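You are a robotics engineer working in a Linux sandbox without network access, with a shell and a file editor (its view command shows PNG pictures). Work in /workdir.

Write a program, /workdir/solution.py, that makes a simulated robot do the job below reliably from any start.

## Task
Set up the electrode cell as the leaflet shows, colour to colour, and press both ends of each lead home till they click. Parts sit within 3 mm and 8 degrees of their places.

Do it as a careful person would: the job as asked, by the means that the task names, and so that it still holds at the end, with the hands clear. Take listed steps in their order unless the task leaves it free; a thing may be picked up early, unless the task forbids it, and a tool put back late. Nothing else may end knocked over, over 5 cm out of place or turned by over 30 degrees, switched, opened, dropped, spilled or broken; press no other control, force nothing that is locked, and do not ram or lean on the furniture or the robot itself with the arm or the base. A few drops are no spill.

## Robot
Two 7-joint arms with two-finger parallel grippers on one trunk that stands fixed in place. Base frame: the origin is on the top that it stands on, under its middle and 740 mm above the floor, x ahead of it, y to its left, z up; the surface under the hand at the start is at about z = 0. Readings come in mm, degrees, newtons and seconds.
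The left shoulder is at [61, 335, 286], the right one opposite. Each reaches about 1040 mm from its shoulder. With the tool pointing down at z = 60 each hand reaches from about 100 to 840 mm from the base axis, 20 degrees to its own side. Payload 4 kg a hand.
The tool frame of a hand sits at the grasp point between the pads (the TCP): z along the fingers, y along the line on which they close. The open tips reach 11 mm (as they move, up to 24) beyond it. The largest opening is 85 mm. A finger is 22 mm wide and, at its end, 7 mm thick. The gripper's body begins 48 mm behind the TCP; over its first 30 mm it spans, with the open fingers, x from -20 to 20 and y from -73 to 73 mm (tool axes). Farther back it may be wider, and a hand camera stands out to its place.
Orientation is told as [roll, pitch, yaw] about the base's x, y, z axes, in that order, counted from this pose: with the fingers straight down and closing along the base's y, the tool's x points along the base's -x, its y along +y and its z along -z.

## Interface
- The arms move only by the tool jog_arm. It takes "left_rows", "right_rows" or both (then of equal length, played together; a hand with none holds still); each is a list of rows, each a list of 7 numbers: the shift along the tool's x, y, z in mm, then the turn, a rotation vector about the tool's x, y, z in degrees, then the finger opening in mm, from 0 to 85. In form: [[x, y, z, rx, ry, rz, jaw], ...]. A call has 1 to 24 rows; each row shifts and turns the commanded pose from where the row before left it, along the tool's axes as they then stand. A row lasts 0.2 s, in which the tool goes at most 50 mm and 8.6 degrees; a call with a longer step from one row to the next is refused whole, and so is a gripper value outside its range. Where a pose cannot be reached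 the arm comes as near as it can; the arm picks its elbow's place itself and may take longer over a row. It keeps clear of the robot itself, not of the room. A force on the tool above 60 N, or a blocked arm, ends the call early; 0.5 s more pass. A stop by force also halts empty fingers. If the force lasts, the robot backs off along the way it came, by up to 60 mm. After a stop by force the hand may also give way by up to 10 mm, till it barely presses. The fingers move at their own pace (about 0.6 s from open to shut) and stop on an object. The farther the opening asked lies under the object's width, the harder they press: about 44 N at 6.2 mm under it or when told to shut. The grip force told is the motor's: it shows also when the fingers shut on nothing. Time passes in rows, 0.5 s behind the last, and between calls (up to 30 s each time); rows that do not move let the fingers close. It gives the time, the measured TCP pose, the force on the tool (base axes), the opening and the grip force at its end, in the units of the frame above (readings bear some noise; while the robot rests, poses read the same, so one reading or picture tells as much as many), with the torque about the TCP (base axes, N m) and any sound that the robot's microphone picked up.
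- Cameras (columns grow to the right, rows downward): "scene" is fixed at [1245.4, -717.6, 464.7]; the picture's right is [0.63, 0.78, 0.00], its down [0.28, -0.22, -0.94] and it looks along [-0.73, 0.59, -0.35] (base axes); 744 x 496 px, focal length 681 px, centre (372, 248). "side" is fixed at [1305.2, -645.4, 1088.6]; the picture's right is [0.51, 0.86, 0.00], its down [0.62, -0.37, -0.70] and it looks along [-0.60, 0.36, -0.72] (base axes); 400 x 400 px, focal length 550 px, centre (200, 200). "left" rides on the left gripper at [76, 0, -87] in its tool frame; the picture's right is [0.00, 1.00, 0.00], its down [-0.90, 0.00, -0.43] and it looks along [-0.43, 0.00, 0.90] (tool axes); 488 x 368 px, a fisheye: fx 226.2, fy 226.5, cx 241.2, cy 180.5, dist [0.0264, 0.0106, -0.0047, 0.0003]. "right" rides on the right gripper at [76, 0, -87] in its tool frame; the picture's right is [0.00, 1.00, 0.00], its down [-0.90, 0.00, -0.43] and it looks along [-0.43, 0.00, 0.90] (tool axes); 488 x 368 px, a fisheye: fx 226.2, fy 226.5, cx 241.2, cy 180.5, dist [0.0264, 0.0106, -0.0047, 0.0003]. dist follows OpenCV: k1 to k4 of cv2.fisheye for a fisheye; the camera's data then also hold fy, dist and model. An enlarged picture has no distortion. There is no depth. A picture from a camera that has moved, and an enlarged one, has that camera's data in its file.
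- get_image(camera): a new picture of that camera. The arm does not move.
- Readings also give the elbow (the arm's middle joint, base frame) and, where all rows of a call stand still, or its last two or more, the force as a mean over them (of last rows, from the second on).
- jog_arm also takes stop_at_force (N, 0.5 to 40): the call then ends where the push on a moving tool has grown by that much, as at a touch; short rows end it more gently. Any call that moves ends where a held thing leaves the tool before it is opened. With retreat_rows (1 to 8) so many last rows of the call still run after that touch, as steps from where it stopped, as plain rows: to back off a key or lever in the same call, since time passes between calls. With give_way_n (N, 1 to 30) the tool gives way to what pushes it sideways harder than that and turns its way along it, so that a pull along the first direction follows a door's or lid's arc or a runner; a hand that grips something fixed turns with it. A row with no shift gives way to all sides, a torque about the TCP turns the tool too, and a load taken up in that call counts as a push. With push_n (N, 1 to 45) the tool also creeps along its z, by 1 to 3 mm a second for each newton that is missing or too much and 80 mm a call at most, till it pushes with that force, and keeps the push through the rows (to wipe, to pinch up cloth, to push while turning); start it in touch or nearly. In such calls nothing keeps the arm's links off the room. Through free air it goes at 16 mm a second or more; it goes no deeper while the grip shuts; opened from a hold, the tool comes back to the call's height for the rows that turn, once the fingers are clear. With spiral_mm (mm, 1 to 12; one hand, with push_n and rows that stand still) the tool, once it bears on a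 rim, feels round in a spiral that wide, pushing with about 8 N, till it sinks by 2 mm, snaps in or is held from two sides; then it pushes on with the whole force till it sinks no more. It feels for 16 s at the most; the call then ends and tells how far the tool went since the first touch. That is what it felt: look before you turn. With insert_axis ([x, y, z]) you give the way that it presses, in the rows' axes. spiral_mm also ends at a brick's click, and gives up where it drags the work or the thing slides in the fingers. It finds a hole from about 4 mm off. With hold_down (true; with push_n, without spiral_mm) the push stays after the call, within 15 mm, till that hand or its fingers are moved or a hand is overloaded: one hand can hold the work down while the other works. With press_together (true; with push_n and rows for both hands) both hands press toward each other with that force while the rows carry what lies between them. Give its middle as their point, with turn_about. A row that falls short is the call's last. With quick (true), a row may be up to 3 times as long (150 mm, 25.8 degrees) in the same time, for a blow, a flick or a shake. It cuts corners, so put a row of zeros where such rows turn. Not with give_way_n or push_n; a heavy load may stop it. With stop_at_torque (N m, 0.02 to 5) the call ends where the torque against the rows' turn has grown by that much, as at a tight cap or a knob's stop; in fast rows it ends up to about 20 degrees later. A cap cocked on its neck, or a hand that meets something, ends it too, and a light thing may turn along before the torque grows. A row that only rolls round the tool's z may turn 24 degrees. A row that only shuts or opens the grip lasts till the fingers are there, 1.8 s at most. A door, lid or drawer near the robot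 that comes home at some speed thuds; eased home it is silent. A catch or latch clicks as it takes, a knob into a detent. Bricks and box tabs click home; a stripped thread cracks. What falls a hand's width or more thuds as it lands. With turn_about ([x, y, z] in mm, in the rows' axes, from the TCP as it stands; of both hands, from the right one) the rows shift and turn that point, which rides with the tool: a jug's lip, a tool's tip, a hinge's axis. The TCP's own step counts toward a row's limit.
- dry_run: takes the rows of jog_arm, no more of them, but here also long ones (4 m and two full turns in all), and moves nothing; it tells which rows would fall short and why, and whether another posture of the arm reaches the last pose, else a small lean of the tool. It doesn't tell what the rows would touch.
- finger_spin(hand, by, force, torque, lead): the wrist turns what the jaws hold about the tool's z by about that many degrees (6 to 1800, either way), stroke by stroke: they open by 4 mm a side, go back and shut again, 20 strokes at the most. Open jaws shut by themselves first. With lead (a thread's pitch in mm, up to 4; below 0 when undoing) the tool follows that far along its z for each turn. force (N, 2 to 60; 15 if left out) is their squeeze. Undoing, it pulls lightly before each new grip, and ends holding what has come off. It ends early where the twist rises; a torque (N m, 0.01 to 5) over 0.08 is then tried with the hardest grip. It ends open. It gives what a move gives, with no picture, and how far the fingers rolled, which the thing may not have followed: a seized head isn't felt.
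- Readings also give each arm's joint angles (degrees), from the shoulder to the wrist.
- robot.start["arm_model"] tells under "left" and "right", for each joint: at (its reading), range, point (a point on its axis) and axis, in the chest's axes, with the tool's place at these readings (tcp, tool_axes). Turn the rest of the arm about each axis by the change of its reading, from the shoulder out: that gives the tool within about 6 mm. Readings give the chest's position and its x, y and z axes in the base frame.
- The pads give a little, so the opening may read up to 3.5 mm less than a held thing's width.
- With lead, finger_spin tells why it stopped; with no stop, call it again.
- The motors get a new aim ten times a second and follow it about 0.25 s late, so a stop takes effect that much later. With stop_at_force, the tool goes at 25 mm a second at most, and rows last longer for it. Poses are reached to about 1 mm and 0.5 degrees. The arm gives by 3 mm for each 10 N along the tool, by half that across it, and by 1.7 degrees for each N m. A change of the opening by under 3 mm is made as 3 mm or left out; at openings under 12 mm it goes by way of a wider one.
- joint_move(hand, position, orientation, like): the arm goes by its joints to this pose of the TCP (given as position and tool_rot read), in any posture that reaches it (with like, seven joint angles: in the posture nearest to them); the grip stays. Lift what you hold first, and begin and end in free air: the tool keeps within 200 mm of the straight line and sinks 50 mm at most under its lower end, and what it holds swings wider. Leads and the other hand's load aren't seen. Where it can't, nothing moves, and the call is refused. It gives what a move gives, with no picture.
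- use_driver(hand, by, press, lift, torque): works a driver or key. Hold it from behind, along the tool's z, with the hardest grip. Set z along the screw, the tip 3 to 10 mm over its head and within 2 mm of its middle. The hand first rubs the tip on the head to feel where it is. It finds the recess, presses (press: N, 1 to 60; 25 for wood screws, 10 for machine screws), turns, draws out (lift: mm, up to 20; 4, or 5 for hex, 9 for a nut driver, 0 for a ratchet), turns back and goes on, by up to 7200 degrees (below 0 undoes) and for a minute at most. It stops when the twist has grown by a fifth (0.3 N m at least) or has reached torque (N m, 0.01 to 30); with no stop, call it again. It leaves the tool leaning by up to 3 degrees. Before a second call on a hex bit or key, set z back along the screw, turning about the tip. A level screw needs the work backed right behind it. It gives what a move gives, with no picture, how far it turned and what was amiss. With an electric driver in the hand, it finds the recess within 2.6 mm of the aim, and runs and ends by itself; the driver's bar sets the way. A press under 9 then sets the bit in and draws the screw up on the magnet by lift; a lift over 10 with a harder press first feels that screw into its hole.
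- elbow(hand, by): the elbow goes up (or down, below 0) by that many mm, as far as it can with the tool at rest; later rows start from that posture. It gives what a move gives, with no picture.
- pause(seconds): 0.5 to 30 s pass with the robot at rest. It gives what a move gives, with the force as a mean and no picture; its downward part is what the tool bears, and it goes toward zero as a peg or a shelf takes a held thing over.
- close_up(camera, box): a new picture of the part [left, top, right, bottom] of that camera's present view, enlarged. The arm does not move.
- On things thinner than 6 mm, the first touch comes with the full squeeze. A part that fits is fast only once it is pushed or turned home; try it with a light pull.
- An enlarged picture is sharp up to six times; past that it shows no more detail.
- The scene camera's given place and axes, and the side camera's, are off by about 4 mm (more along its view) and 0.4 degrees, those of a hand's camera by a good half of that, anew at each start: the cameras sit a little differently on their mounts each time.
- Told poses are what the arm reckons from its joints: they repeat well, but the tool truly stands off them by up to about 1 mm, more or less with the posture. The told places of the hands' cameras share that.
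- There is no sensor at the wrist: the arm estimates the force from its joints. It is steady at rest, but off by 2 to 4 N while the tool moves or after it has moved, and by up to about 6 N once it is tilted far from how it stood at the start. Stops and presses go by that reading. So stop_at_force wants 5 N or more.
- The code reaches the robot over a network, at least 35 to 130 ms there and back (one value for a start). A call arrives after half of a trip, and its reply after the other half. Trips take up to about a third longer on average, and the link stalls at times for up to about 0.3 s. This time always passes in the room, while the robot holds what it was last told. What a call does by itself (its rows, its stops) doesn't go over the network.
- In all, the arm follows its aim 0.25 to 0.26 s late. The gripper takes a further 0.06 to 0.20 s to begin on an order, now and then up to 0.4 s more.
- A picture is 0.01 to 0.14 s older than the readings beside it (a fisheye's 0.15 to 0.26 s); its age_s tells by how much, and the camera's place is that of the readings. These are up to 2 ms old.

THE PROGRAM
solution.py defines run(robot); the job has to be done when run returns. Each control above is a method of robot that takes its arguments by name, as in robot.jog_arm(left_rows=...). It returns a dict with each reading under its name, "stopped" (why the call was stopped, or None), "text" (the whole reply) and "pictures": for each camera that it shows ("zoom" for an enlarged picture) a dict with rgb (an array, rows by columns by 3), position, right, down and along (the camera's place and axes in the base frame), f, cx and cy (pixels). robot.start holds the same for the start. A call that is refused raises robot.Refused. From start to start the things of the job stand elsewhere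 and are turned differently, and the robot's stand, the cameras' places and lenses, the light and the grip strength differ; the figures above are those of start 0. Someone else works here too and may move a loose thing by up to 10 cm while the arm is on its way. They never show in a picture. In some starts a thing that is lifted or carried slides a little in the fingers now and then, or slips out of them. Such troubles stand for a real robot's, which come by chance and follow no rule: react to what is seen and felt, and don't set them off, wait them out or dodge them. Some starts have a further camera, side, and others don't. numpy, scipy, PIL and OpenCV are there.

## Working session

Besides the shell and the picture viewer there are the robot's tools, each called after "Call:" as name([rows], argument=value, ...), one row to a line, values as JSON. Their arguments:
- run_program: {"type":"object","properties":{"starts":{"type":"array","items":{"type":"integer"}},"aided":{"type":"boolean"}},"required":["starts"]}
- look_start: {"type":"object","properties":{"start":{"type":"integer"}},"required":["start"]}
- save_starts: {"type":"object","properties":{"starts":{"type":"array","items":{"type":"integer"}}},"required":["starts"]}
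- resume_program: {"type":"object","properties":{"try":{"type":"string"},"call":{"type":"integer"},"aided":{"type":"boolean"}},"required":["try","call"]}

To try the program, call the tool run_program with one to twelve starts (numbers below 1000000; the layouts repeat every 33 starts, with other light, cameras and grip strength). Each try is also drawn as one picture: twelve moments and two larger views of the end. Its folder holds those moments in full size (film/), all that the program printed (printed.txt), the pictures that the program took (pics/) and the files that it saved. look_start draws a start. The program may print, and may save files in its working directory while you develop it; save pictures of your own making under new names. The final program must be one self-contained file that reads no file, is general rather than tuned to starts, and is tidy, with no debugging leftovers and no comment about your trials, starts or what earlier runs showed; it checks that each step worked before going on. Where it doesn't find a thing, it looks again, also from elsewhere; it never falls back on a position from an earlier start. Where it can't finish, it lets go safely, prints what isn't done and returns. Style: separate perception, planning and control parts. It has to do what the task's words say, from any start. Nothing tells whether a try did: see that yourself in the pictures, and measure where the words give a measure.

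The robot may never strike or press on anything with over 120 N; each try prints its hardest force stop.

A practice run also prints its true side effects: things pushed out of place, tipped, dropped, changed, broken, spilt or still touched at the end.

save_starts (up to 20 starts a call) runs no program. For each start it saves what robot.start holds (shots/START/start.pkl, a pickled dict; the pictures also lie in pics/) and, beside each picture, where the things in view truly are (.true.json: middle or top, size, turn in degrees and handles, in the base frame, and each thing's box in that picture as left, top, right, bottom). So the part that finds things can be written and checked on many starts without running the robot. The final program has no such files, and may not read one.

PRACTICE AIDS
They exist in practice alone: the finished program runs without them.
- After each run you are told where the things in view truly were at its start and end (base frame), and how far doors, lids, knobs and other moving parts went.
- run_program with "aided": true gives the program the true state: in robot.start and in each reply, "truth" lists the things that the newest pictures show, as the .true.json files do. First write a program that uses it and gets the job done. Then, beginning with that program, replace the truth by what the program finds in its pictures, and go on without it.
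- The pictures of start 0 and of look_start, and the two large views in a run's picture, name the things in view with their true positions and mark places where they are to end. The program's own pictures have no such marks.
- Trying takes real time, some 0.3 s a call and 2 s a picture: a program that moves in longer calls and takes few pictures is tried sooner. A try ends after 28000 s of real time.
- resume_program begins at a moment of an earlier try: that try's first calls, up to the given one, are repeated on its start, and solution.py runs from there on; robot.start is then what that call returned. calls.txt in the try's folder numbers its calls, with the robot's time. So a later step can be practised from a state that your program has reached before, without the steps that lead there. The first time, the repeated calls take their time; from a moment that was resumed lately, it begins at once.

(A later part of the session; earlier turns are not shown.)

```bash
cd /workdir; cat src/c_things.py src/d_motion.py
```

```text
# ---- The things of the job. Each has a frame whose z points up as it stands, or back as it goes in ----

LEADS = ("blue", "green", "red")
HOLES = {"yellow": (-13.4, 13.4), "blue": (13.4, 13.4), "red": (13.4, -13.4), "green": (-13.4, -13.4)}
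SOCKETS = {"green": 28.0, "red": 70.0, "blue": 112.0}
RACK = {"red": -60.0, "yellow": -20.0, "green": 20.0, "blue": 60.0}
RING = np.array([-75.0, 0, 35])         # the middle of the ring's floor on the potentiostat
TABLE = ((-60.0, 1100.0), (-420.0, 420.0))

# Where each part belongs, in the order of the leaflet: on which thing, and how in that thing's frame.
SEATS = {
    "glass": ("potentiostat", pose(RING)),
    "magnet": ("glass", pose([0, 0, 4])),
    "lid": ("potentiostat", pose(RING + 52 * Z)),
    **{f"{colour} electrode": ("lid", pose([x, y, 36])) for colour, (x, y) in HOLES.items()},
    **{f"{colour} connector": (f"{colour} electrode", pose([0, 0, 24.5])) for colour in LEADS},
    **{f"{colour} plug": ("potentiostat", pose([SOCKETS[colour], -74.3, 48], turn(X, 90))) for colour in LEADS},
}


class Rest(NamedTuple):
    """One way in which a thing may rest, and the round mark by which it is spotted then."""
    attitude: np.ndarray                # its pose, with the mark straight above the origin
    height: float                       # of the mark
    look: str
    radius: float
    inner: float = 0.0                  # of a mark that is a ring
    turns: int = 1                      # how many headings to try
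    reach: float = 6.0
    spread: tuple = (4, 4, 1, 0.3, 0.3, 15)


class Kind(NamedTuple):
    model: list
    solids: list                        # its body first
    rests: list
    size: float                         # radius of a ball that holds it
    enough: float = 0.42                # the share of its outline that shows it beyond doubt


def lying(colour, radius):
    return Rest(pose(radius * Z, turn(Y, 90)), radius, colour, 8, turns=8, spread=(5, 5, 2, 8, 8, 25))


def electrode(colour):
    radius, look, top = (2.6, "light", 26) if colour == "yellow" else (1.7, "yellow", 24)
    return Kind([(rod(-14 * Z, 14 * Z, 5.9), colour), (rod(14 * Z, top * Z, radius), look)],
                [post(-14 * Z, 14 * Z, 6), post(-58 * Z, -14 * Z, 3), post(14 * Z, top * Z, radius)],
                [Rest(pose(68 * Z), 72, colour, 7, spread=(4, 4, 1.5, 1, 1, 0.01)), lying(colour, 6)], 30)


def holder(colours):
    """The holder with these electrodes in it."""
    heads = [(rod([RACK[c], 0, 54], [RACK[c], 0, 82], 5.9), c) for c in colours]
    return Kind([(block([-82, 82], [-20.5, 20.5], [54]), "light"), *heads],
                [box([-83, 83], [-22, 22], [0, 55]), box([-89, 89], [-36, 36], [0, 10])],
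                [Rest(pose(-RACK[c] * X), 72, c, 7, 0, 30, 10, (5, 5, 1, 0.1, 0.1, 8)) for c in colours[:2]], 100, 0.3)


def connector(colour):
    return Kind([(rod(-10.5 * Z, 10.5 * Z, 7.5), colour)],
                [post(-10.5 * Z, 10.5 * Z, 7.5), post([7, 0, 6], [17, 0, 6], 2.7)],
                [lying(colour, 7.5), Rest(pose(10.5 * Z), 12, colour, 8, spread=(4, 4, 2, 5, 5, 0.01))], 20)


def plug(colour):
    return Kind([(rod(-14 * Z, 14 * Z, 6), colour), (rod(14 * Z, 23 * Z, 3.6, 2.3), colour),
                 (rod(-27.5 * Z, -14 * Z, 1.7), "light")],
                [post(-14 * Z, 14 * Z, 6), post(-28 * Z, -14 * Z, 1.8), post(14 * Z, 24 * Z, 3)], [lying(colour, 6)], 30)


KINDS = {
    "potentiostat": Kind(
        [(rod(RING, RING + 11 * Z, 34.3), "dark"), (disc(RING + 11 * Z, 28.5), "pale"),
         (block([-139.4, 30], [-59.7, 59.7], [35]), "light"), (block([0, 139.4], [-59.7, 59.7], [83.5]), "light")],
        [box([-140, 140], [-60, 60], [0, 35]), box([0, 140], [-60.5, 60], [0, 84]), post(RING, RING + 11 * Z, 34.5),
         post([-75, 45, 35], [-75, 45, 111], 4)],
        [Rest(pose([75, 0, 0]), 46, "dark", 34.3, 28.5, 24, 20, (6, 6, 0.3, 0.05, 0.05, 10))], 160),
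    "leaflet": Kind(
        [(np.array([[x, y, z] for x in (-210, 210) for y, z in ((-96, 2), (56, 263))], float), "light")],
        [(pose([0, -20, 132], turn(X, -30.2)), np.array([214, 8, 156]), False), box([-214, 214], [-50, 100], [0, 70]),
         box([-214, 214], [10, 100], [0, 180])],
        [], 260),
    "holder": holder(list(HOLES)),
    "glass": Kind(
        [(disc(60 * Z, 28), "pale"), (disc(60 * Z, 25), "dim")], [post(0 * Z, 60 * Z, 28)],
        [Rest(pose(), 60, "pale", 28.3, 24.7, reach=4, spread=(4, 4, 1, 0.3, 0.3, 0.01))], 45),
    "magnet": Kind(
        [(rod(0 * Z, 11 * Z, 9.5), "light")], [post(0 * Z, 11 * Z, 9.5)],
        [Rest(pose(), 8, "light", 10, spread=(4, 4, 1, 0.3, 0.3, 0.01))], 15, 0.55),
    "lid": Kind(
        [(rod(8 * Z, 22 * Z, 30), "light"), *((block([4.7 * s, 9.4 * s], [28, 52.7], [14, 22]), "light") for s in (-1, 1)),
         *((disc([x, y, 22], 9), colour) for colour, (x, y) in HOLES.items())],
        [post(0 * Z, 22 * Z, 30), box([-10, 10], [25, 53], [13, 22])],
        [Rest(pose(), 20, "light", 30, turns=12, reach=8)], 55),
    **{f"{colour} electrode": electrode(colour) for colour in HOLES},
    **{f"{colour} connector": connector(colour) for colour in LEADS},
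    **{f"{colour} plug": plug(colour) for colour in LEADS},
}
FRONT = [*((disc([x, -60.5, 48], 11.2, Y), colour) for colour, x in SOCKETS.items()), KINDS["potentiostat"].model[-1]]
GLASS_FLOOR = [(disc(4 * Z, 25), "dim")]
MAGNET_IN_GLASS = [(rod(0 * Z, 11 * Z, 9.5), "pale")]


def find_tail(body, colour, views):
    """Turn a connector's body so that its tail is where the views show one. Also tells how much
    better that is than a tail at the other end."""
    flip, roll = grid([0, 180], np.arange(0, 360, 6))
    poses = body @ spin(X, flip) @ spin(Z, roll)
    along, around = grid(np.arange(8.0, 15), np.arange(0, 360, 45))
    tail = carry(poses, 6 * Z + along[:, None] * X + heading(around)[:, [2, 0, 1]] * (3.3 - along[:, None] / 10))
    score = 0
    for view in views:
        free = np.ones(view.size[::-1], np.uint8)
        cv2.fillConvexPoly(free, cv2.convexHull(np.int32(view.project(carry(body, rod(-11 * Z, 11 * Z, 8))))), 0)
        x, y = np.moveaxis(np.clip(view.project(tail), 0, view.size - 1).astype(int), -1, 0)
        score = score + (free[y, x] * (2 * view.sample(LOOKS[colour][0], tail) - 1)).mean(1) / len(views)
    best = score.argmax()
    return poses[best], score[best] - max(score[flip != flip[best]].max(), 0)


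def find_leaflet(views, open_side):
    """The leaflet is too large for one view: try it everywhere along the wall, against all of them."""
    x, y, yaw = grid(np.arange(150, 960, 24), np.arange(60, 380, 20), np.arange(-42, 43, 7))
    guesses = pose(np.c_[x, -open_side * y, 0 * x], turn(Z, yaw + 90 + 90 * open_side))
    model = KINDS["leaflet"].model
    places, outward, _ = outline(model, np.array([0, -500, 420]), 32)
    score = 0
    for view in views:
        inside, outside = (carry(guesses, places + side * outward) for side in (-18, 18))
        step = np.log((view.sample(0, inside) + 15) / (view.sample(0, outside) + 15))
        score = score + (np.tanh(2 * step) * view.shows(inside) * view.shows(outside)).sum(1)
    return best_fit(model, views, guesses[np.argsort(score)[-3:]], (15, 15, 1, 0.1, 0.1, 5), 25)


def sort_of(name):
    return name.split()[-1]


def middle(name, T):
    return carry(T, KINDS[name].model[0][0].mean(0))


def around(place, reach):
    return [(place[i] - reach, place[i] + reach) for i in (0, 1)]


class Scene:
    """Where the things are believed to be."""

    def __init__(self, open_side):
        self.open_side, self.kinds, self.poses = open_side, dict(KINDS), {}
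        self.seated, self.racked = set(), list(HOLES)
        self.hints = {}                 # where to look first for things whose pose isn't known
        self.other_arm = []
        self.misses = []                # tool poses from which taking a part went wrong
        self.fixed = [post([60, y, 0], [60, y, 335], 52) for y in (-330, 330)]          # the robot's own columns
        self.fixed += [post(0 * Z, 150 * Z, 75), post(0 * Z, 1000 * Z, 30), box([-430, -230], [-999, 999], [0, 1500]),
                       box([-999, 2000], sorted([-420 * open_side, -620 * open_side]), [0, 1500])]      # and the walls

    def solids(self, names):
        return [solid for name in names if name in self.poses for solid in placed(self.poses[name], KINDS[name].solids)]

    def obstacles(self, without=(), floor=0.0):
        unknown = [] if "leaflet" in self.poses else [box([150, 1150], [-600, 600], [0, 270])]
        things = self.solids(name for name in self.poses if name not in without)
        return Obstacles(self.fixed + self.other_arm + unknown + things, floor)

    def cruise(self):
        """The height above which no cable hangs."""
        return 175.0 if any(sort_of(name) == "connector" for name in self.seated) else 0.0

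    def ground(self, name):
        """The height of what a thing stands on."""
        line = self.poses[name][:3, 3] * [1, 1, 0] + np.arange(0.5, self.poses[name][2, 3] + 2)[:, None] * Z
        return float((Obstacles(self.solids(["potentiostat", "holder"])).distance(line) < 0).sum())

    def note(self, name, T):
        """Put a thing down as being at this pose; what it carries goes along."""
        for part in self.seated:
            if SEATS[part][0] == name:
                self.note(part, T @ invert(self.poses[name]) @ self.poses[part])
        self.poses[name] = T
        if name == "holder":
            self.poses.update({f"{colour} electrode": T @ pose([RACK[colour], 0, 68]) for colour in self.racked})

    def lose(self, name, place):
        self.poses.pop(name, None)
        self.hints[name] = place * [1, 1, 0]

    def unrack(self, name):
        self.racked = [colour for colour in self.racked if f"{colour} electrode" != name]
        self.kinds["holder"] = holder(self.racked)

    def seat(self, name):
        host, seat = SEATS[name]
        return self.poses[host] @ seat

    def search(self, name, views, area=TABLE, most=4):
        """Where in the views a thing may be, as (pose, share of its outline seen), best first."""
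        kind, found = self.kinds[name], []
        others = [other for other in self.poses if other != name]
        screens = Obstacles(self.fixed + self.solids(other for other in others if other in self.seated
                                                     or other == "leaflet" or "electrode" in other and name != "holder"))
        supports = Obstacles(self.solids(other for other in others if other in ("potentiostat", "holder")))
        for rest in kind.rests:
            marks = [(*spot, view) for view in views for spot in spots(view, rest.look, rest.height, rest.radius, rest.inner, area)]
            tried = 0
            for _, place, view in sorted(marks, key=lambda mark: -mark[0]):
                ray = np.linspace(place, view.eye, 200)
                if tried == most or screens.distance(ray[6:], 5).min() < 2:
                    continue
                inside = np.flatnonzero(supports.distance(ray - rest.height * Z + Z, 5) < 0) if rest.height < 30 else []
                if len(inside) and supports.distance(ray, 5).min() < 0:         # it lies on top of something
                    place = ray[inside[-1]]
                guesses = pose(place - rest.height * Z, turn(Z, np.arange(rest.turns) * 360 / rest.turns)) @ rest.attitude
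                found.append(best_fit(kind.model, [view], guesses, rest.spread, rest.reach))
                tried += 1
        found.sort(key=lambda one: -one[1])
        return [(T, share) for i, (T, share) in enumerate(found)
                if all(norm(origin(T) - origin(better)) > 12 for better, _ in found[:i])]


# ======================================================================================
# Planning
# ======================================================================================

class Arm:
    """Kinematics of one arm."""

    UPPER, FORE, WRIST = 421.0, 314.0, 310.0
    SWIVELS = np.array([0.0, -22, 22, -45, 45, -70, 70])

    def __init__(self, model, chest):
        self.limits = np.radians(model["range"])
        self.limits[3, 0] = np.radians(12)                # never quite stretched
        self.axes = unit(model["axis"]) @ chest[:3, :3].T
        self.points = carry(chest, model["point"])
        self.tool = chest @ pose(model["tcp"], np.array(model["tool_axes"]).T)
        self.tool, self.points, self.axes = self.forward(-np.radians(model["at"]))
        self.shoulder = np.r_[self.points[0, :2], self.points[1, 2]]
        self.base = frame(Z, np.cross(self.axes[1], Z))
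        self.signs = np.sign([a @ self.base[:, 2 - i % 2] for i, a in enumerate(self.axes)])

    def forward(self, q):
        """Tool pose, and a point and the direction of each joint's axis."""
        turns = turn(self.axes, np.degrees(q))
        joints = pose(self.points - (turns @ self.points[..., None])[..., 0], turns)
        T, points, axes = np.eye(4), [], []
        for i in range(7):
            T = T @ joints[..., i, :, :]
            points.append(carry(T, self.points[i]))
            axes.append(T[..., :3, :3] @ self.axes[i])
        return T @ self.tool, np.stack(points, -2), np.stack(axes, -2)

    def solve(self, T, q, rounds=4):
        """The joint angles nearest to q that reach T, and by how much they miss it."""
        for _ in range(rounds):
            now, points, axes = self.forward(q)
            error = np.r_[(origin(T) - origin(now)) / 300, np.radians(rotvec(T[:3, :3] @ now[:3, :3].T))]
            J = np.c_[np.cross(axes, origin(now) - points) / 300, axes].T
            step = J.T @ np.linalg.solve(J @ J.T + 3e-4 * np.eye(6), error)
            q = q + step * min(1.0, 0.3 / max(abs(step).max(), 1e-9))
        return q, 300 * norm(error)

    def slack(self, q):
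        """Degrees from each joint to its nearer end."""
        return np.degrees(np.minimum(q - self.limits[:, 0], self.limits[:, 1] - q))

    def follow(self, q, path, slack=3.0):
        """The joint angles along a path of poses, or None if the arm can't follow it."""
        slack = np.minimum(slack, self.slack(q) - 0.5)
        track = []
        for T in path:
            q, miss = self.solve(T, q, 3)
            if miss > 3 or (self.slack(q) < slack).any():
                return None
            track.append(q)
        return np.array(track)

    def postures(self, T):
        """Joint angles for each swivel of the elbow and either bend of the wrist; the elbows."""
        reach = (origin(T) - self.WRIST * axis(T, 2) - self.shoulder)[..., None, :] @ self.base
        length = norm(reach)[..., None]
        u = reach / length
        along = np.minimum((length ** 2 + self.UPPER ** 2 - self.FORE ** 2) / (2 * length), self.UPPER - 1e-3)
        up = unit(Z - u * u[..., 2:])
        swivel = np.radians(self.SWIVELS)[:, None]
        out = up * np.cos(swivel) + np.cross(u, up) * np.sin(swivel)
        elbow = u * along + out * np.sqrt(self.UPPER ** 2 - along ** 2)
        upper, fore = unit(elbow), unit(reach - elbow)
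        hinge = unit(np.cross(out, u)) * self.signs[3]
        a1 = np.degrees(np.arctan2(upper[..., 1], upper[..., 0]))
        a2, a4 = angle(upper, Z), angle(upper, fore) * self.signs[3]
        R = turn(Z, a1) @ turn(Y, a2)
        hinge = (hinge[..., None, :] @ R)[..., 0, :]
        a3 = np.degrees(np.arctan2(-hinge[..., 0], hinge[..., 1]))
        R = R @ turn(Z, a3) @ turn(Y, a4)
        back = abs(a3) > 110                              # the same place with the shoulder leaning back
        a1, a2, a3 = a1 + 180 * back, np.where(back, -a2, a2), a3 + 180 * back
        W = R.swapaxes(-1, -2) @ self.base.T @ T[..., None, :3, :3] @ self.tool[:3, :3].T @ self.base
        a5 = np.degrees(np.arctan2(W[..., 1, 2], W[..., 0, 2]))
        a6 = np.degrees(np.arccos(np.clip(W[..., 2, 2], -1, 1)))
        a7 = np.degrees(np.arctan2(W[..., 2, 1], -W[..., 2, 0]))
        q = np.concatenate([np.stack([a1, a2, a3, a4, a5, a6, a7], -1),
                            np.stack([a1, a2, a3, a4, a5 + 180, -a6, a7 + 180], -1)], -2)
        return np.radians((q * self.signs + 180) % 360 - 180), elbow @ self.base.T + self.shoulder

    def raised(self, T, height):
        """A pose lifted to at least this height, and drawn in as far as the arm's length asks."""
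        T = shifted(T, Z * max(0.0, height - T[2, 3]))
        reach = origin(T) - self.WRIST * axis(T, 2) - self.shoulder
        excess = norm(reach[:2]) - np.sqrt(max((self.UPPER + self.FORE - 13) ** 2 - reach[2] ** 2, 0))
        return shifted(T, -unit(reach * [1, 1, 0]) * max(excess, 0))

    def links(self, elbow, wrist):
        """Spheres round the upper arm and the forearm."""
        s = np.linspace(0, 1, 6)[:-1, None]
        elbow, wrist = elbow[..., None, :], wrist[..., None, :]
        parts = np.broadcast_arrays(elbow + 0.7 * s * (self.shoulder - elbow), elbow + (s + 0.1) * (wrist - elbow))
        return np.concatenate(parts, -2), 65.0

    def spheres(self, q):
        T, points, _ = self.forward(q)
        return self.links(points[..., 3, :], origin(T) - self.WRIST * axis(T, 2))

    def best_postures(self, stations, world):
        """For rows of poses, each to be passed in one posture: its joint angles and its cost."""
        q, elbow = self.postures(stations)
        slack = self.slack(q).min(1)
        wrist = origin(stations) - self.WRIST * axis(stations, 2)
        room = np.tile(world.clearance(*self.links(elbow, wrist[..., None, :])).min(1), 2)
        cost = (np.exp(-np.maximum(slack, 0) / 12).sum(-1) * 3 + np.tile(abs(self.SWIVELS), 2) / 45
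                + (abs(q[:, 0, :, 4]) / 2.5) ** 4 + np.exp(-np.maximum(room, 0) / 25))
        cost[(slack.min(-1) < 6) | (room < 0) | (np.ptp(q, axis=1).max(-1) > 1.2)] = np.inf
        best, rows = cost.argmin(1), np.arange(len(q))
        return q[rows, 0, best], cost[rows, best]


def hand_spheres(opening, load=None):
    """Spheres that cover gripper, camera, wrist and what is held: centres (tool frame), radii."""
    face, tip = opening / 2, tip_reach(opening)
    knuckle, corner = (face + 7.5, tip - 44.5), (face + 25.5, tip - 51)
    crank = np.array([55.2, -63.5]) + opening / 85 * np.array([6.9, -23.8])
    rows = []
    for start, end, count, xs, radius in [
            ((face + 3.5, tip - 3.5), (face + 3.5, tip - 34), 6, (-7.5, 0, 7.5), 3.5),
            ((face + 9.5, tip - 10.5), (face + 9.5, tip - 38), 5, (-3, 3), 4.2),
            (knuckle, corner, 3, (-7, 7), 9), (corner, crank, 4, (-6, 6), 11),
            (crank, (30.6, -83.5), 2, (0,), 17), (knuckle, (13.2, -77.5), 3, (-12, 12), 10)]:
        for y, z in np.linspace(start, end, count):
            rows += [(x, side * y, z, radius) for x in xs for side in (-1, 1)]
    rows += [(0, y, -82, 25) for y in (-20, 20)] + [(0, 0, z, 49) for z in (-122, -150)]
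    rows += [(0, 0, z, 58) for z in (-190, -230, -270, -310)]
    rows += [(-41, y, z, 20) for y in (-7, 7) for z in (-99, -113)] + [(79, 0, -102, 27), (52, 0, -115, 22)]
    rows = np.array(rows) if load is None else np.r_[rows, load]
    return rows[:, :3], rows[:, 3]


def swing(A, B, s, long_way):
    """Rotations between those of two poses: the tool's z swings over while it rolls evenly."""
    hinge, degrees = unit(np.cross(axis(A, 2), axis(B, 2))), angle(axis(A, 2), axis(B, 2))
    rest = (turn(hinge, degrees) @ A[:3, :3]).T @ B[:3, :3]
    roll = np.degrees(np.arctan2(rest[1, 0], rest[0, 0]))
    roll -= 360 * np.sign(roll) * long_way
    return turn(hinge, s * degrees) @ A[:3, :3] @ turn(Z, s * roll), degrees + abs(roll)


def plan_route(arm, world, spheres, start, q, stations, posture, cruise):
    """Ways to the first of the stations, from where the arm can go on through the others.

    Each way is a list of legs: (poses, None) for rows, (pose, joint angles) for a joint move.
    """
    goal = stations[0]
    onward = np.concatenate([[goal]] + [straight(a, b) for a, b in zip(stations, stations[1:])])
    need = np.minimum(12.0, world.room(np.array([start, goal]), spheres) - 1)
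    below = max((spheres[1] - spheres[0] @ T[2, :3]).max() for T in (start, goal))
    lowest = max(min(start[2, 3], goal[2, 3]), cruise + below)
    heights = [lowest] + [h for h in (110, 160, 200, 240, 290, 350, 420, 480) if h > lowest + 15]

    def clear(tools, track=None):
        off = origin(tools)[:, None] - origin(np.array([start, goal]))
        wanted = need + 0.15 * norm(off[..., :2]) + np.minimum(0.15 * abs(off[..., 2]), np.maximum(2 - need, 0))
        wanted = np.minimum(12.0, wanted.min(1))
        return ((world.room(tools, spheres) >= wanted).all()
                and (track is None or world.clearance(*arm.spheres(track)).min() > -8))

    def vertical(A, B):
        return straight(A, B, 20) if gap(A, B)[0] > 1e-6 else np.zeros((0, 4, 4))

    for long_way in (False, True):
        tries = 0
        for height in heights:
            A, B = arm.raised(start, height), arm.raised(goal, height)
            count = int(np.ceil(max(1, gap(A, B)[0] / 21, swing(A, B, 1.0, long_way)[1] / 4)))
            s = np.arange(1, count + 1) / count
            across = pose(origin(A) + s[:, None] * (origin(B) - origin(A)), swing(A, B, s, long_way)[0])
            legs = [vertical(start, A), across, vertical(B, goal)]
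            if tries < 2 and clear(np.concatenate(legs)):
                tries += 1
                rows = np.concatenate([leg[::-2][::-1] for leg in legs])
                track = arm.follow(q, np.concatenate([rows, onward]))
                if track is not None and world.clearance(*arm.spheres(track)).min() > -8:
                    yield [(rows, None)]
                    break
    for height in heights:
        A, B = arm.raised(start, height), arm.raised(goal, height)
        up, down = vertical(start, A), vertical(B, goal)
        rise, sink = arm.follow(q, [start, *up]), arm.follow(arm.solve(goal, posture)[0], [goal, *vertical(goal, B)])
        if rise is None or sink is None:
            continue
        track = np.linspace(rise[-1], sink[-1], 49)
        tools = arm.forward(track)[0]
        if clear(np.concatenate([up, tools[1:-1], down]), track):
            chord = np.linspace(origin(A), origin(B), 49)
            wide = norm(origin(tools) - chord).max() > 140 or tools[:, 2, 3].min() < min(A[2, 3], B[2, 3]) - 35
            hops = [(tools[i], track[i]) for i in (16, 32) if wide] + [(B, sink[-1])]
            yield [(up, None), *hops, (down, None)]


def plan_view(arm, world, q, target, distance, steepness=(90, 75, 60), avoid=(), toward=None, spare=18.0):
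    """Hand poses and postures to see a target from, best first, and not along the ways to avoid."""
    bearing, elevation, roll = grid(np.arange(0, 360, 30), steepness, np.arange(0, 360, 30))
    way = heading(bearing, elevation)
    cost = abs(elevation - steepness[0]) / (25 if len(steepness) > 2 else 3)
    keep = world.in_sight(target + way * distance, target, spare) & ((elevation < 90) | (bearing == 0))
    for other in avoid:
        keep &= angle(way, other) > 28
    if toward is not None:
        keep &= angle(way, toward) < 65
        cost += angle(way, toward) / 20
    way, roll, cost = way[keep], roll[keep], cost[keep]
    R = frame(-way, X) @ turn(Z, roll) @ turn(Y, 17.0 if distance < 300 else 3.0)
    tools = pose(target + way * distance - R @ origin(CAMERA), R)
    room = world.room(tools, hand_spheres(85))
    tools, cost = tools[room > 14], cost[room > 14]
    if not len(tools):
        return []
    postures, strain = arm.best_postures(tools[:, None], world)
    cost += strain + abs(postures - q).max(-1) * 1.2
    return [(tools[i], postures[i]) for i in np.argsort(cost)[:4] if np.isfinite(cost[i])]
```

```bash
cd /workdir; cat src/e_plan.py src/f_hand.py
```

```text
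class Handling(NamedTuple):
    """How a kind of part is gripped, by its round body, and put in."""
    width: float
    body: tuple                         # the stretch of its axis that the pads may hold
    bite: float                         # how much of that they should
    steepest: float                     # how far the fingers may lean from that axis as it goes in
    gape: float                         # the opening to come with, the one to hold with and the one to let go with
    hold: float
    leave: float
    lift: float                         # how far it is lifted clear
    entry: float                        # how far it goes into its seat
    mouth: float                        # how far the seat's mouth lies behind the seated part's origin
    catch: float                        # how far before its seat it meets a catch


HOVER = 60.0                            # the hand takes a last look from so far before a grasp
STANDOFF = 16.0                         # and with the part so far before its seat's mouth
STRADDLE = 34.0                         # the opening with one finger inside the glass and one outside
HANDLING = {
    "glass": Handling(56, (25, 60), 22, 30, 72, 52, 66, 15, 11, 11, 0),
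    "magnet": Handling(19, (0, 11), 4, 0, 29, 15.5, 21, 15, 45, 45, 0),
    "lid": Handling(60, (8, 22), 12, 30, 76, 55, 70, 15, 10, 8, 0),
    "electrode": Handling(12, (-14, 14), 17, 105, 22, 6, 18, 48, 44, -14, 0),
    "connector": Handling(15, (-10.5, 10.5), 13, 105, 22, 5, 21, 25, 10, -15, 5),
    "plug": Handling(12, (-7, 14), 19, 105, 20, 3, 18, 25, 14, -14, 4),
}


def centred(name, held):
    """How a round part lies in the tool frame once the pads have closed on its sides or its ends."""
    along = axis(held, 2)
    flat = unit(along * (Y if abs(along[1]) > 0.75 else X + Z))
    place = middle(name, held) if name != "lid" else origin(held)
    R = turn(unit(np.cross(along, flat)), angle(along, flat))
    return pose(place * [1, 0, 1], R) @ shifted(held, -place)


def load_spheres(name, held):
    """Spheres round a part that lies so in the tool frame."""
    rows = []
    for T, half, _ in placed(held, KINDS[name].solids):
        radius = min(half)
        spans = [np.linspace(radius - h, h - radius, int(np.ceil((h - radius) / radius * 1.5)) + 1) for h in half]
        rows += [(*centre, radius) for centre in carry(T, block(*spans))]
    return np.array(rows)


def covered(G, stations, tip):
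    """Which of these places on a part's axis the pads cover."""
    line = carry(invert(G), stations[:, None] * Z)
    return (abs(line[..., 0]) < 10.5) & (line[..., 2] < tip - 1.5) & (line[..., 2] > tip - 30)


def grasps(name, T, least=0.45):
    """Tool poses on a part, in its own frame, and how poor a hold each gives."""
    how, upright = HANDLING[sort_of(name)], abs(T[2, 2]) > 0.7
    low, high = how.body
    if upright:
        rolls, stations = np.arange(0, 180, 15), high - np.array([0.5, 0.75][:1 + (name != "magnet")]) * how.bite
    else:                                                 # close level with the table
        rolls, stations = np.degrees(np.arctan2(T[2, 1], T[2, 0])) + np.array([0, -10, 10]), np.arange(low - 6, high + 7, 2)
    roll, tilt, station, flip = grid(rolls, np.arange(-150, 151, 15), stations, [0, 180])
    keep = abs(tilt) <= (45 if upright else 150)
    roll, tilt, station, flip = roll[keep], tilt[keep], station[keep], flip[keep]
    G = pose(station[:, None] * Z, turn(Z, roll) @ turn(Y, tilt) @ DOWN @ turn(Z, flip))
    tools, tip = T @ G, tip_reach(how.width)
    down = -tools[:, 2, 2]
    corner = 11 * abs(tools[:, 2, 0]) + (how.gape / 2 + 7) * abs(tools[:, 2, 1])
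    floor = T[2, 3] - (how.width / 2 if not upright else 100 if sort_of(name) == "electrode" else 0)
    depth = np.minimum(np.interp(abs(tilt), [0, 90], [how.bite / 2, 7]),
                       (tools[:, 2, 3] - corner - floor - 2) / np.maximum(down, 0.05))
    G = G @ pose((depth - tip)[:, None] * Z)
    held = 0.5 * covered(G, np.arange(low + 0.25, high, 0.5), tip).sum(1)
    cost = 4 * (1 - np.minimum(held / (0.88 * how.bite - 0.5), 1)) + (1 - down) + 5 * abs(tools[:, 2, 1])
    keep = (held >= least * how.bite) & (down > 0.45)
    G, cost = G[keep], cost[keep]
    own = Obstacles(KINDS[name].solids[1:], -np.inf)
    cost += squeeze(np.minimum(*(own.room(G, hand_spheres(w)) for w in (how.gape, how.width))) + 0.5) / 2
    return G[np.isfinite(cost)], cost[np.isfinite(cost)]


def squeeze(room):
    """The cost of having so little room."""
    return np.where(room > 0.3, 4 * np.exp(-np.maximum(room, 0) / 2.5), np.inf)


def backed(tools, distance):
    return tools @ pose(-distance * Z)


def cheapest(cost, likeness=None):
    """The indices of the finite costs, lowest first; of those that are alike, only the lowest."""
    order = np.argsort(cost)[:np.isfinite(cost).sum()]
    if likeness is None or not len(order):
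        return order
    return order[np.sort(np.unique(np.round(likeness[order]), axis=0, return_index=True)[1])]


def manner(name, G):
    """What tells grasps apart as a part goes in: their roll doesn't, unless the part's own does."""
    return np.c_[G[:, 2, 0] * 10, G[:, 2, 2] * 10, G[:, 2, 3] / 2, G[:, 0, :2] * 10 * (name == "lid"),
                 G[:, 0, :3] * (sort_of(name) == "connector")]


def reach_costs(arm, world, tools, gape):
    """Postures and costs to come to these tool poses with open fingers, and to lift from them."""
    postures, cost = arm.best_postures(np.stack([backed(tools, HOVER), tools, shifted(tools, 50 * Z)], 1), world)
    live = np.isfinite(cost)
    cost[live] += 2 * squeeze(np.min([world.room(backed(tools[live], d), hand_spheres(gape)) for d in (0, 20, HOVER)], 0))
    return postures, cost


def shunned(scene, tools):
    """The cost of trying again much like what went wrong."""
    return sum(5 * np.exp(-(distance / 30) ** 2 - (degrees / 20) ** 2)
               for distance, degrees in (gap(miss, tools) for miss in scene.misses))


def seat_costs(arm, scene, name, G, goals):
    """Postures and costs to put a part, gripped so, into each of the goals."""
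    host, how = SEATS[name][0], HANDLING[sort_of(name)]
    world = scene.obstacles([name, host if host != "potentiostat" else "glass"], -5)
    tools = goals @ G
    before = shifted(tools, axis(goals[0], 2) * (how.entry + STANDOFF))
    postures, cost = arm.best_postures(np.stack([before, tools, backed(tools, 40)], 1), world)
    if angle(axis(G, 2), -Z) > how.steepest + 1:
        cost += np.inf
    live = np.isfinite(cost)
    if live.any():
        closed, open_ = hand_spheres(how.width), hand_spheres(how.leave)
        cost[live] += squeeze(np.min([world.room(before[live], closed), world.room(tools[live], closed),
                                      *(world.room(backed(tools[live], d), open_) for d in (0, 15, 40))], 0))
    return postures, cost


def seat_options(scene, name):
    """The poses that a part may take in its seat, and their costs."""
    sort, seat = sort_of(name), scene.seat(name)
    goals = seat @ spin(Z, np.arange(0, 360, 360 if sort == "lid" else 5 if sort == "connector" else 10))
    cost = np.zeros(len(goals))
    if sort == "magnet":                                  # the fingers don't reach the glass's floor
        goals = shifted(goals, 11.5 * Z)
    if sort == "connector":                               # its cable should run clear of the pins, toward its plug
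        others = [carry(scene.seat(other), 20 * Z) for other in SEATS if "electrode" in other and other != SEATS[name][0]]
        cable = carry(goals, 6 * Z + np.arange(10, 50, 4)[:, None] * X)
        cost += 2.5 * np.exp(-(norm((cable[:, :, None] - others)[..., :2]).min((1, 2)) / 13) ** 2)
        plug_at = origin(scene.seat(name.replace("connector", "plug")) @ pose(150 * Z))
        cost += (angle(axis(goals, 0), (plug_at - origin(seat)) * [1, 1, 0]) / 130) ** 2
    return goals, cost


class Plan(NamedTuple):
    cost: float = np.inf                # infinity if there is no way
    grasp: np.ndarray = None            # the tool in the part's frame
    gape: float = 0.0
    pick_posture: np.ndarray = None
    goal: np.ndarray = None             # the part's pose
    place_posture: np.ndarray = None


def plan_install(arm, scene, name):
    """The best way to take a part from where it is to its seat."""
    T, gape, best = scene.poses[name], HANDLING[sort_of(name)].gape, Plan()
    goals, goal_costs = seat_options(scene, name)
    G, hold_costs = grasps(name, T)
    if not len(G):
        return best
    picks, pick_costs = reach_costs(arm, scene.obstacles([name], -5), T @ G, gape)
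    pick_costs += hold_costs + shunned(scene, T @ G)
    for i in cheapest(pick_costs, manner(name, G)):
        if pick_costs[i] + 0.5 < best.cost:
            postures, cost = seat_costs(arm, scene, name, G[i], goals)
            cost += pick_costs[i] + goal_costs + 0.5 * abs(postures - picks[i]).max(1)
            if cost.min() < best.cost:
                best = Plan(cost.min(), G[i], gape, picks[i], goals[cost.argmin()], postures[cost.argmin()])
    return best


def handy_poses(arm, scene, name):
    """Poses on free spots before the potentiostat, and the costs of taking a part from them to its seat."""
    T, how, world = scene.poses[name], HANDLING[sort_of(name)], scene.obstacles([name], -5)
    x, y, yaw = grid(np.arange(-190, 171, 60), [-150, -195, -240], np.arange(0, 360, 30))
    places = carry(scene.poses["potentiostat"], np.c_[x, y, 0 * x])
    height = how.width / 2 if abs(T[2, 2]) < 0.7 else T[2, 3] - scene.ground(name)
    room = Obstacles(world.solids, -np.inf).distance(places + 8 * Z) - KINDS[name].size
    poses = pose(places + height * Z, turn(Z, yaw) @ T[:3, :3])[room > 10]
    goals, goal_costs = seat_options(scene, name)
    G, hold_costs = grasps(name, poses[0] if len(poses) else T)
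    kinds = cheapest(hold_costs, manner(name, G))[:60]
    rest = np.array([hold_costs[i] + (seat_costs(arm, scene, name, G[i], goals)[1] + goal_costs).min() for i in kinds])
    cost = np.full(len(poses), np.inf)
    for i in cheapest(rest)[:4 * bool(len(poses))]:
        cost = np.minimum(cost, rest[i] + reach_costs(arm, world, poses @ G[kinds[i]], how.gape)[1])
    return poses, cost + 2 * np.exp(-room[room > 10] / 25)


def plan_fetch(arm, scene, name):
    """The best way to put a part down where it is handy. For that any hold will do, also one by its
    ends or a skew one, in which the closing fingers turn it. The cost is that of going on from there."""
    T, how, world = scene.poses[name], HANDLING[sort_of(name)], scene.obstacles([name], -5)
    poses, onward = handy_poses(arm, scene, name)
    G, hold_costs = grasps(name, T, 0.2)
    if not len(G) or not np.isfinite(onward).any():
        return Plan()
    poses, onward = poses[np.isfinite(onward)], onward[np.isfinite(onward)]
    distance, degrees = gap(T, poses)
    stations = np.arange(-30.0, 30)
    pads = covered(G, stations, tip_reach(how.width))
    off_middle = abs(pads @ stations) / pads.sum(1)
    holds = [(0, 0)] if abs(T[2, 2]) > 0.7 else [(0, skew) for skew in (0, -15, 15, -30, 30, -45, 45)]
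    holds += [(90, skew) for skew in (0, -15, 15, -30, 30) if len(holds) > 1 and sort_of(name) == "connector"]
    best, lowest = Plan(), np.inf
    for across, skew in holds:
        K, gape = spin(T[2, :3], across + skew), how.gape + across / 12 + 32 * np.sin(np.radians(abs(skew)))
        picks, pick_costs = reach_costs(arm, world, T @ K @ G, gape)
        pick_costs += hold_costs + shunned(scene, T @ K @ G)
        pick_costs += (skew / 22) ** 2 + across / 90 + (off_middle / 2) ** 2 * bool(across or skew)
        pick_costs += squeeze(np.minimum(Obstacles(KINDS[name].solids, -np.inf).room(K @ G, hand_spheres(gape)) + 2,
                                         Obstacles(KINDS[name].solids[1:], -np.inf).room(K @ G, hand_spheres(gape - 7)) + 2))
        grips = spin(T[2, :3], across) @ G
        for i in cheapest(pick_costs, np.c_[G[:, :3, 2] * 10, G[:, :3, 0]])[:3]:
            if pick_costs[i] + onward.min() < lowest:
                postures, cost = reach_costs(arm, world, poses @ grips[i], gape)
                cost += pick_costs[i] + onward + distance / 250 + degrees / 90 + 0.5 * abs(postures - picks[i]).max(1)
                if cost.min() < lowest:
                    j, lowest = cost.argmin(), cost.min()
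                    best = Plan(onward[j], K @ G[i], gape, picks[i], poses[j], postures[j])
    return best


def plan_touch(arm, world, places):
    """The tool pose and the posture to bear down on one of these places with closed fingertips."""
    which, tilt, bearing, roll = grid(range(len(places)), [0, 15, 30], np.arange(0, 360, 45), np.arange(0, 360, 45))
    R = turn(Z, bearing) @ turn(Y, tilt) @ DOWN @ turn(Z, roll)
    corner = 11 * abs(R[:, 2, 0]) + 7 * abs(R[:, 2, 1])
    tools = backed(pose(places[which.astype(int)] + corner[:, None] * Z, R), tip_reach(0))
    postures, cost = arm.best_postures(np.stack([backed(tools, HOVER), tools], 1), world)
    cost += tilt / 30 + squeeze(np.min([world.room(backed(tools, d), hand_spheres(0)) for d in (0, HOVER)], 0) / 8)
    return [(tools[i], postures[i]) for i in cheapest(cost)[:6]]


def plan_nudge(arm, scene):
    """How to drag the magnet toward the middle of the glass with one fingertip on its top, while the other
    finger stays outside the wall. Gives the tool poses at both ends of the stroke, and the posture."""
    glass, magnet = (origin(scene.poses[name]) for name in ("glass", "magnet"))
    bearing, flip, face, share = grid(np.arange(0, 360, 15), [0, 180], np.arange(11, 16), [1, 0.7, 0.5, 0.25])
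    spheres, half = hand_spheres(STRADDLE), share[:, None] * (glass - magnet) * [0.5, 0.5, 0]
    midway = pose(glass + heading(bearing) * (face + STRADDLE / 2)[:, None] + (15 + tip_reach(STRADDLE)) * Z,
                  turn(Z, bearing + 90 + flip) @ DOWN)
    strokes = np.stack([shifted(midway, -half), shifted(midway, half)], 1)
    beside = abs(carry(invert(strokes[:, 0]), magnet))
    off_top = np.hypot(np.maximum(beside[:, 0] - 10, 0), np.maximum(abs(beside[:, 1] - STRADDLE / 2 - 3.5) - 3.5, 0))
    points = carry(strokes, spheres[0]) - glass
    wall = np.hypot(norm(points[..., :2]) - 26.5, np.maximum(points[..., 2] - 58.5, 0)) - 1.5 - spheres[1]
    world = scene.obstacles(["glass", "magnet"])
    postures, cost = arm.best_postures(strokes, world)
    cost += squeeze(wall.min((1, 2))) + squeeze(world.room(strokes, spheres).min(1)) + squeeze(6.5 - off_top) + 4 * (1 - share)
    if cost.min() == np.inf:
        raise Trouble("no finger gets at the magnet")
    return strokes[cost.argmin()], postures[cost.argmin()]


# ======================================================================================
# Control
# ======================================================================================

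class Link:
    """The robot, with its newest reply and readings, and a count of the clicks that it heard."""

    def __init__(self, robot):
        self.robot, self.reply, self.readings, self.clicks = robot, robot.start, dict(robot.start), 0

    def call(self, control, **arguments):
        try:
            self.reply = getattr(self.robot, control)(**arguments)
        except self.robot.Refused as refusal:
            raise Trouble(f"{control} was refused: {refusal}") from None
        self.readings.update(self.reply)
        self.clicks += bool(re.search(r"heard:.*(snap|click)", self.reply["text"]))
        return self.reply


class Hand:
    """One arm with its gripper and camera."""

    def __init__(self, link, name):
        start = link.robot.start
        self.link, self.name = link, name
        self.arm = Arm(start["arm_model"][name], pose(start["chest position"], np.array(start["chest axes"]).T))
        self.lens = start["pictures"][name]
        self.correction = np.eye(4)     # from the camera's told place to its true one
        self.cast = np.ones(3)
        self.aim = self.pose            # the commanded pose
        self.jaw = min(self.opening, 85.0)
        self.load = None                # spheres round what is held

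    def reading(self, what):
        return self.link.readings[f"{self.name}_{what}"]

    @property
    def pose(self):
        R = Rotation.from_euler("xyz", self.reading("tool_rot"), degrees=True).as_matrix()
        return pose(self.reading("position"), R @ DOWN)

    @property
    def joints(self):
        return np.radians(self.reading("joint angles"))

    @property
    def opening(self):
        return self.reading("opening")

    @property
    def force(self):
        return np.array(self.reading("force"))

    def spheres(self):
        return hand_spheres(self.opening, self.load)

    def solids(self):
        """This arm as an obstacle for the other."""
        tool, points, _ = self.arm.forward(self.joints)
        limbs = [post(a - 50 * unit(b - a), b + 50 * unit(b - a), 60) for a, b in (points[[1, 3]], points[[3, 5]])]
        return limbs + placed(tool, [post(-360 * Z, -100 * Z, 60), box([-62, 106], [-28, 28], [-140, -75]),
                                     box([-22, 22], [-76, 76], [-110, 25])])

    def jog(self, rows, **options):
        rows = [[float(v) for v in row] + [float(self.jaw)] for row in rows]
        return self.link.call("jog_arm", **{f"{self.name}_rows": rows}, **options)

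    def follow(self, path, **options):
        """Go through these poses; tells whether the arm got to the last one."""
        for first in range(0, len(path), 24):
            poses = np.array([self.aim, *path[first:first + 24]])
            steps = invert(poses[:-1]) @ poses[1:]
            reply = self.jog(np.c_[origin(steps), rotvec(steps[:, :3, :3])], **options)
            if reply["stopped"] or "out of reach" in reply["text"]:
                self.aim = self.pose
                if "on the row's line" in reply["text"]:
                    line = np.concatenate([straight(a, b, 0.2) for a, b in zip(poses, poses[1:])])
                    self.aim = line[norm(origin(line) - origin(self.pose)).argmin()]
                return False
            self.aim = poses[-1]
        return True

    def go(self, goal, step=45.0, **options):
        return self.follow(straight(self.aim, goal, step), **options)

    def feel(self, goal, step=2.5, force=6.0):
        """Go slowly till the tool touches something; tells whether it got there untouched."""
        return self.go(goal, step, stop_at_force=force)

    def line_up(self, goal, way, distances):
        """Come along a line to these distances before a goal. The arm lags behind its aim, steadily
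        while it keeps its way: gives the aim that takes the tool to the goal."""
        aim = goal
        for distance in distances:
            if not self.feel(shifted(aim, -distance * way), 5):
                raise Trouble("something is in the hand's way")
            aim = self.aim @ invert(self.pose) @ goal
        return aim

    def seek(self, way):
        """Feel round, pressing lightly, for the hole whose rim the load bears on."""
        self.jog(np.zeros((2, 6)), push_n=8, spiral_mm=4, insert_axis=(way @ self.pose[:3, :3]).tolist())
        self.aim = self.pose

    def press(self, way, idle, limit, reach):
        """Push step by step till it clicks, or the force has grown from the idle one by the limit, or
        the tool has gone this far. Tells whether it clicked."""
        start, clicks = self.pose, self.link.clicks
        for _ in range(int(reach + limit / 3)):
            if self.link.clicks > clicks or (idle - self.force) @ way > limit or origin(self.pose - start) @ way > reach:
                break
            sideways = self.force - idle - way * ((self.force - idle) @ way)
            self.go(shifted(self.aim, way + unit(sideways) * np.clip(norm(sideways) / 10 - 0.3, 0, 0.6)))
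        self.rest()
        return self.link.clicks > clicks

    def hold_down(self, force):
        self.jog(np.zeros((2, 6)), push_n=force, hold_down=True)
        self.aim = self.pose

    def ease(self, way):
        """Take back the part of the aim that only presses along this way."""
        self.go(shifted(self.aim, way * min(origin(self.pose - self.aim) @ way, 0)))

    def rest(self, seconds=0.5):
        self.link.call("pause", seconds=seconds)

    def grip(self, jaw):
        self.jaw = float(np.clip(jaw, 0, 85))
        self.jog([np.zeros(6)])

    def joint_move(self, goal, posture):
        angles = Rotation.from_matrix(goal[:3, :3] @ DOWN).as_euler("xyz", degrees=True)
        reply = self.link.call("joint_move", hand=self.name, position=origin(goal).tolist(),
                               orientation=angles.tolist(), like=np.degrees(posture).tolist())
        arrived = not reply["stopped"] and max(gap(self.pose, goal)) < 6
        self.aim = goal if arrived else self.pose
        return arrived

    def travel(self, world, stations, posture, cruise=0.0):
        """Go clear of everything to the first of the stations; tells whether there was a way."""
        if max(gap(self.aim, self.pose)) > 2.5:
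            self.aim = self.pose
        for _ in range(3):
            start = self.aim
            for legs in plan_route(self.arm, world, self.spheres(), start, self.joints, stations, posture, cruise):
                try:
                    if all(self.follow(T) if like is None else self.joint_move(T, like) for T, like in legs):
                        return True
                except Trouble:
                    pass
                if self.link.reply["stopped"]:
                    raise Trouble("the arm was stopped on its way")
                if gap(start, self.aim)[0] > 0:
                    break
            else:
                if world.room(start, self.spheres()) > 12 or not self.feel(shifted(start, 60 * Z), 5, 10):
                    break
        return False

    def view(self, picture):
        return View(picture, self.pose @ self.correction @ invert(self.pose), self.cast)

    def balance_colours(self):
        self.cast = colour_cast(self.link.call("get_image", camera=self.name)["pictures"][self.name]["rgb"])

    def picture(self, target, radius):
        """An enlarged picture of a ball round the target."""
        self.rest()
        lens, v = self.lens, carry(invert(self.pose @ CAMERA), target)
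        spot = project(v, np.array([lens["f"], lens["fy"]]), np.array([lens["cx"], lens["cy"]]), lens["dist"])
        half, size = lens["f"] * np.arctan(radius / norm(v)), np.array(lens["rgb"].shape[1::-1])
        spot = np.clip(spot, min(half, 60), size - min(half, 60))
        corners = np.r_[np.maximum(spot - half, 0), np.minimum(spot + half, size)]
        reply = self.link.call("close_up", camera=self.name, box=[int(round(c)) for c in corners])
        return self.view(reply["pictures"]["zoom"])
```

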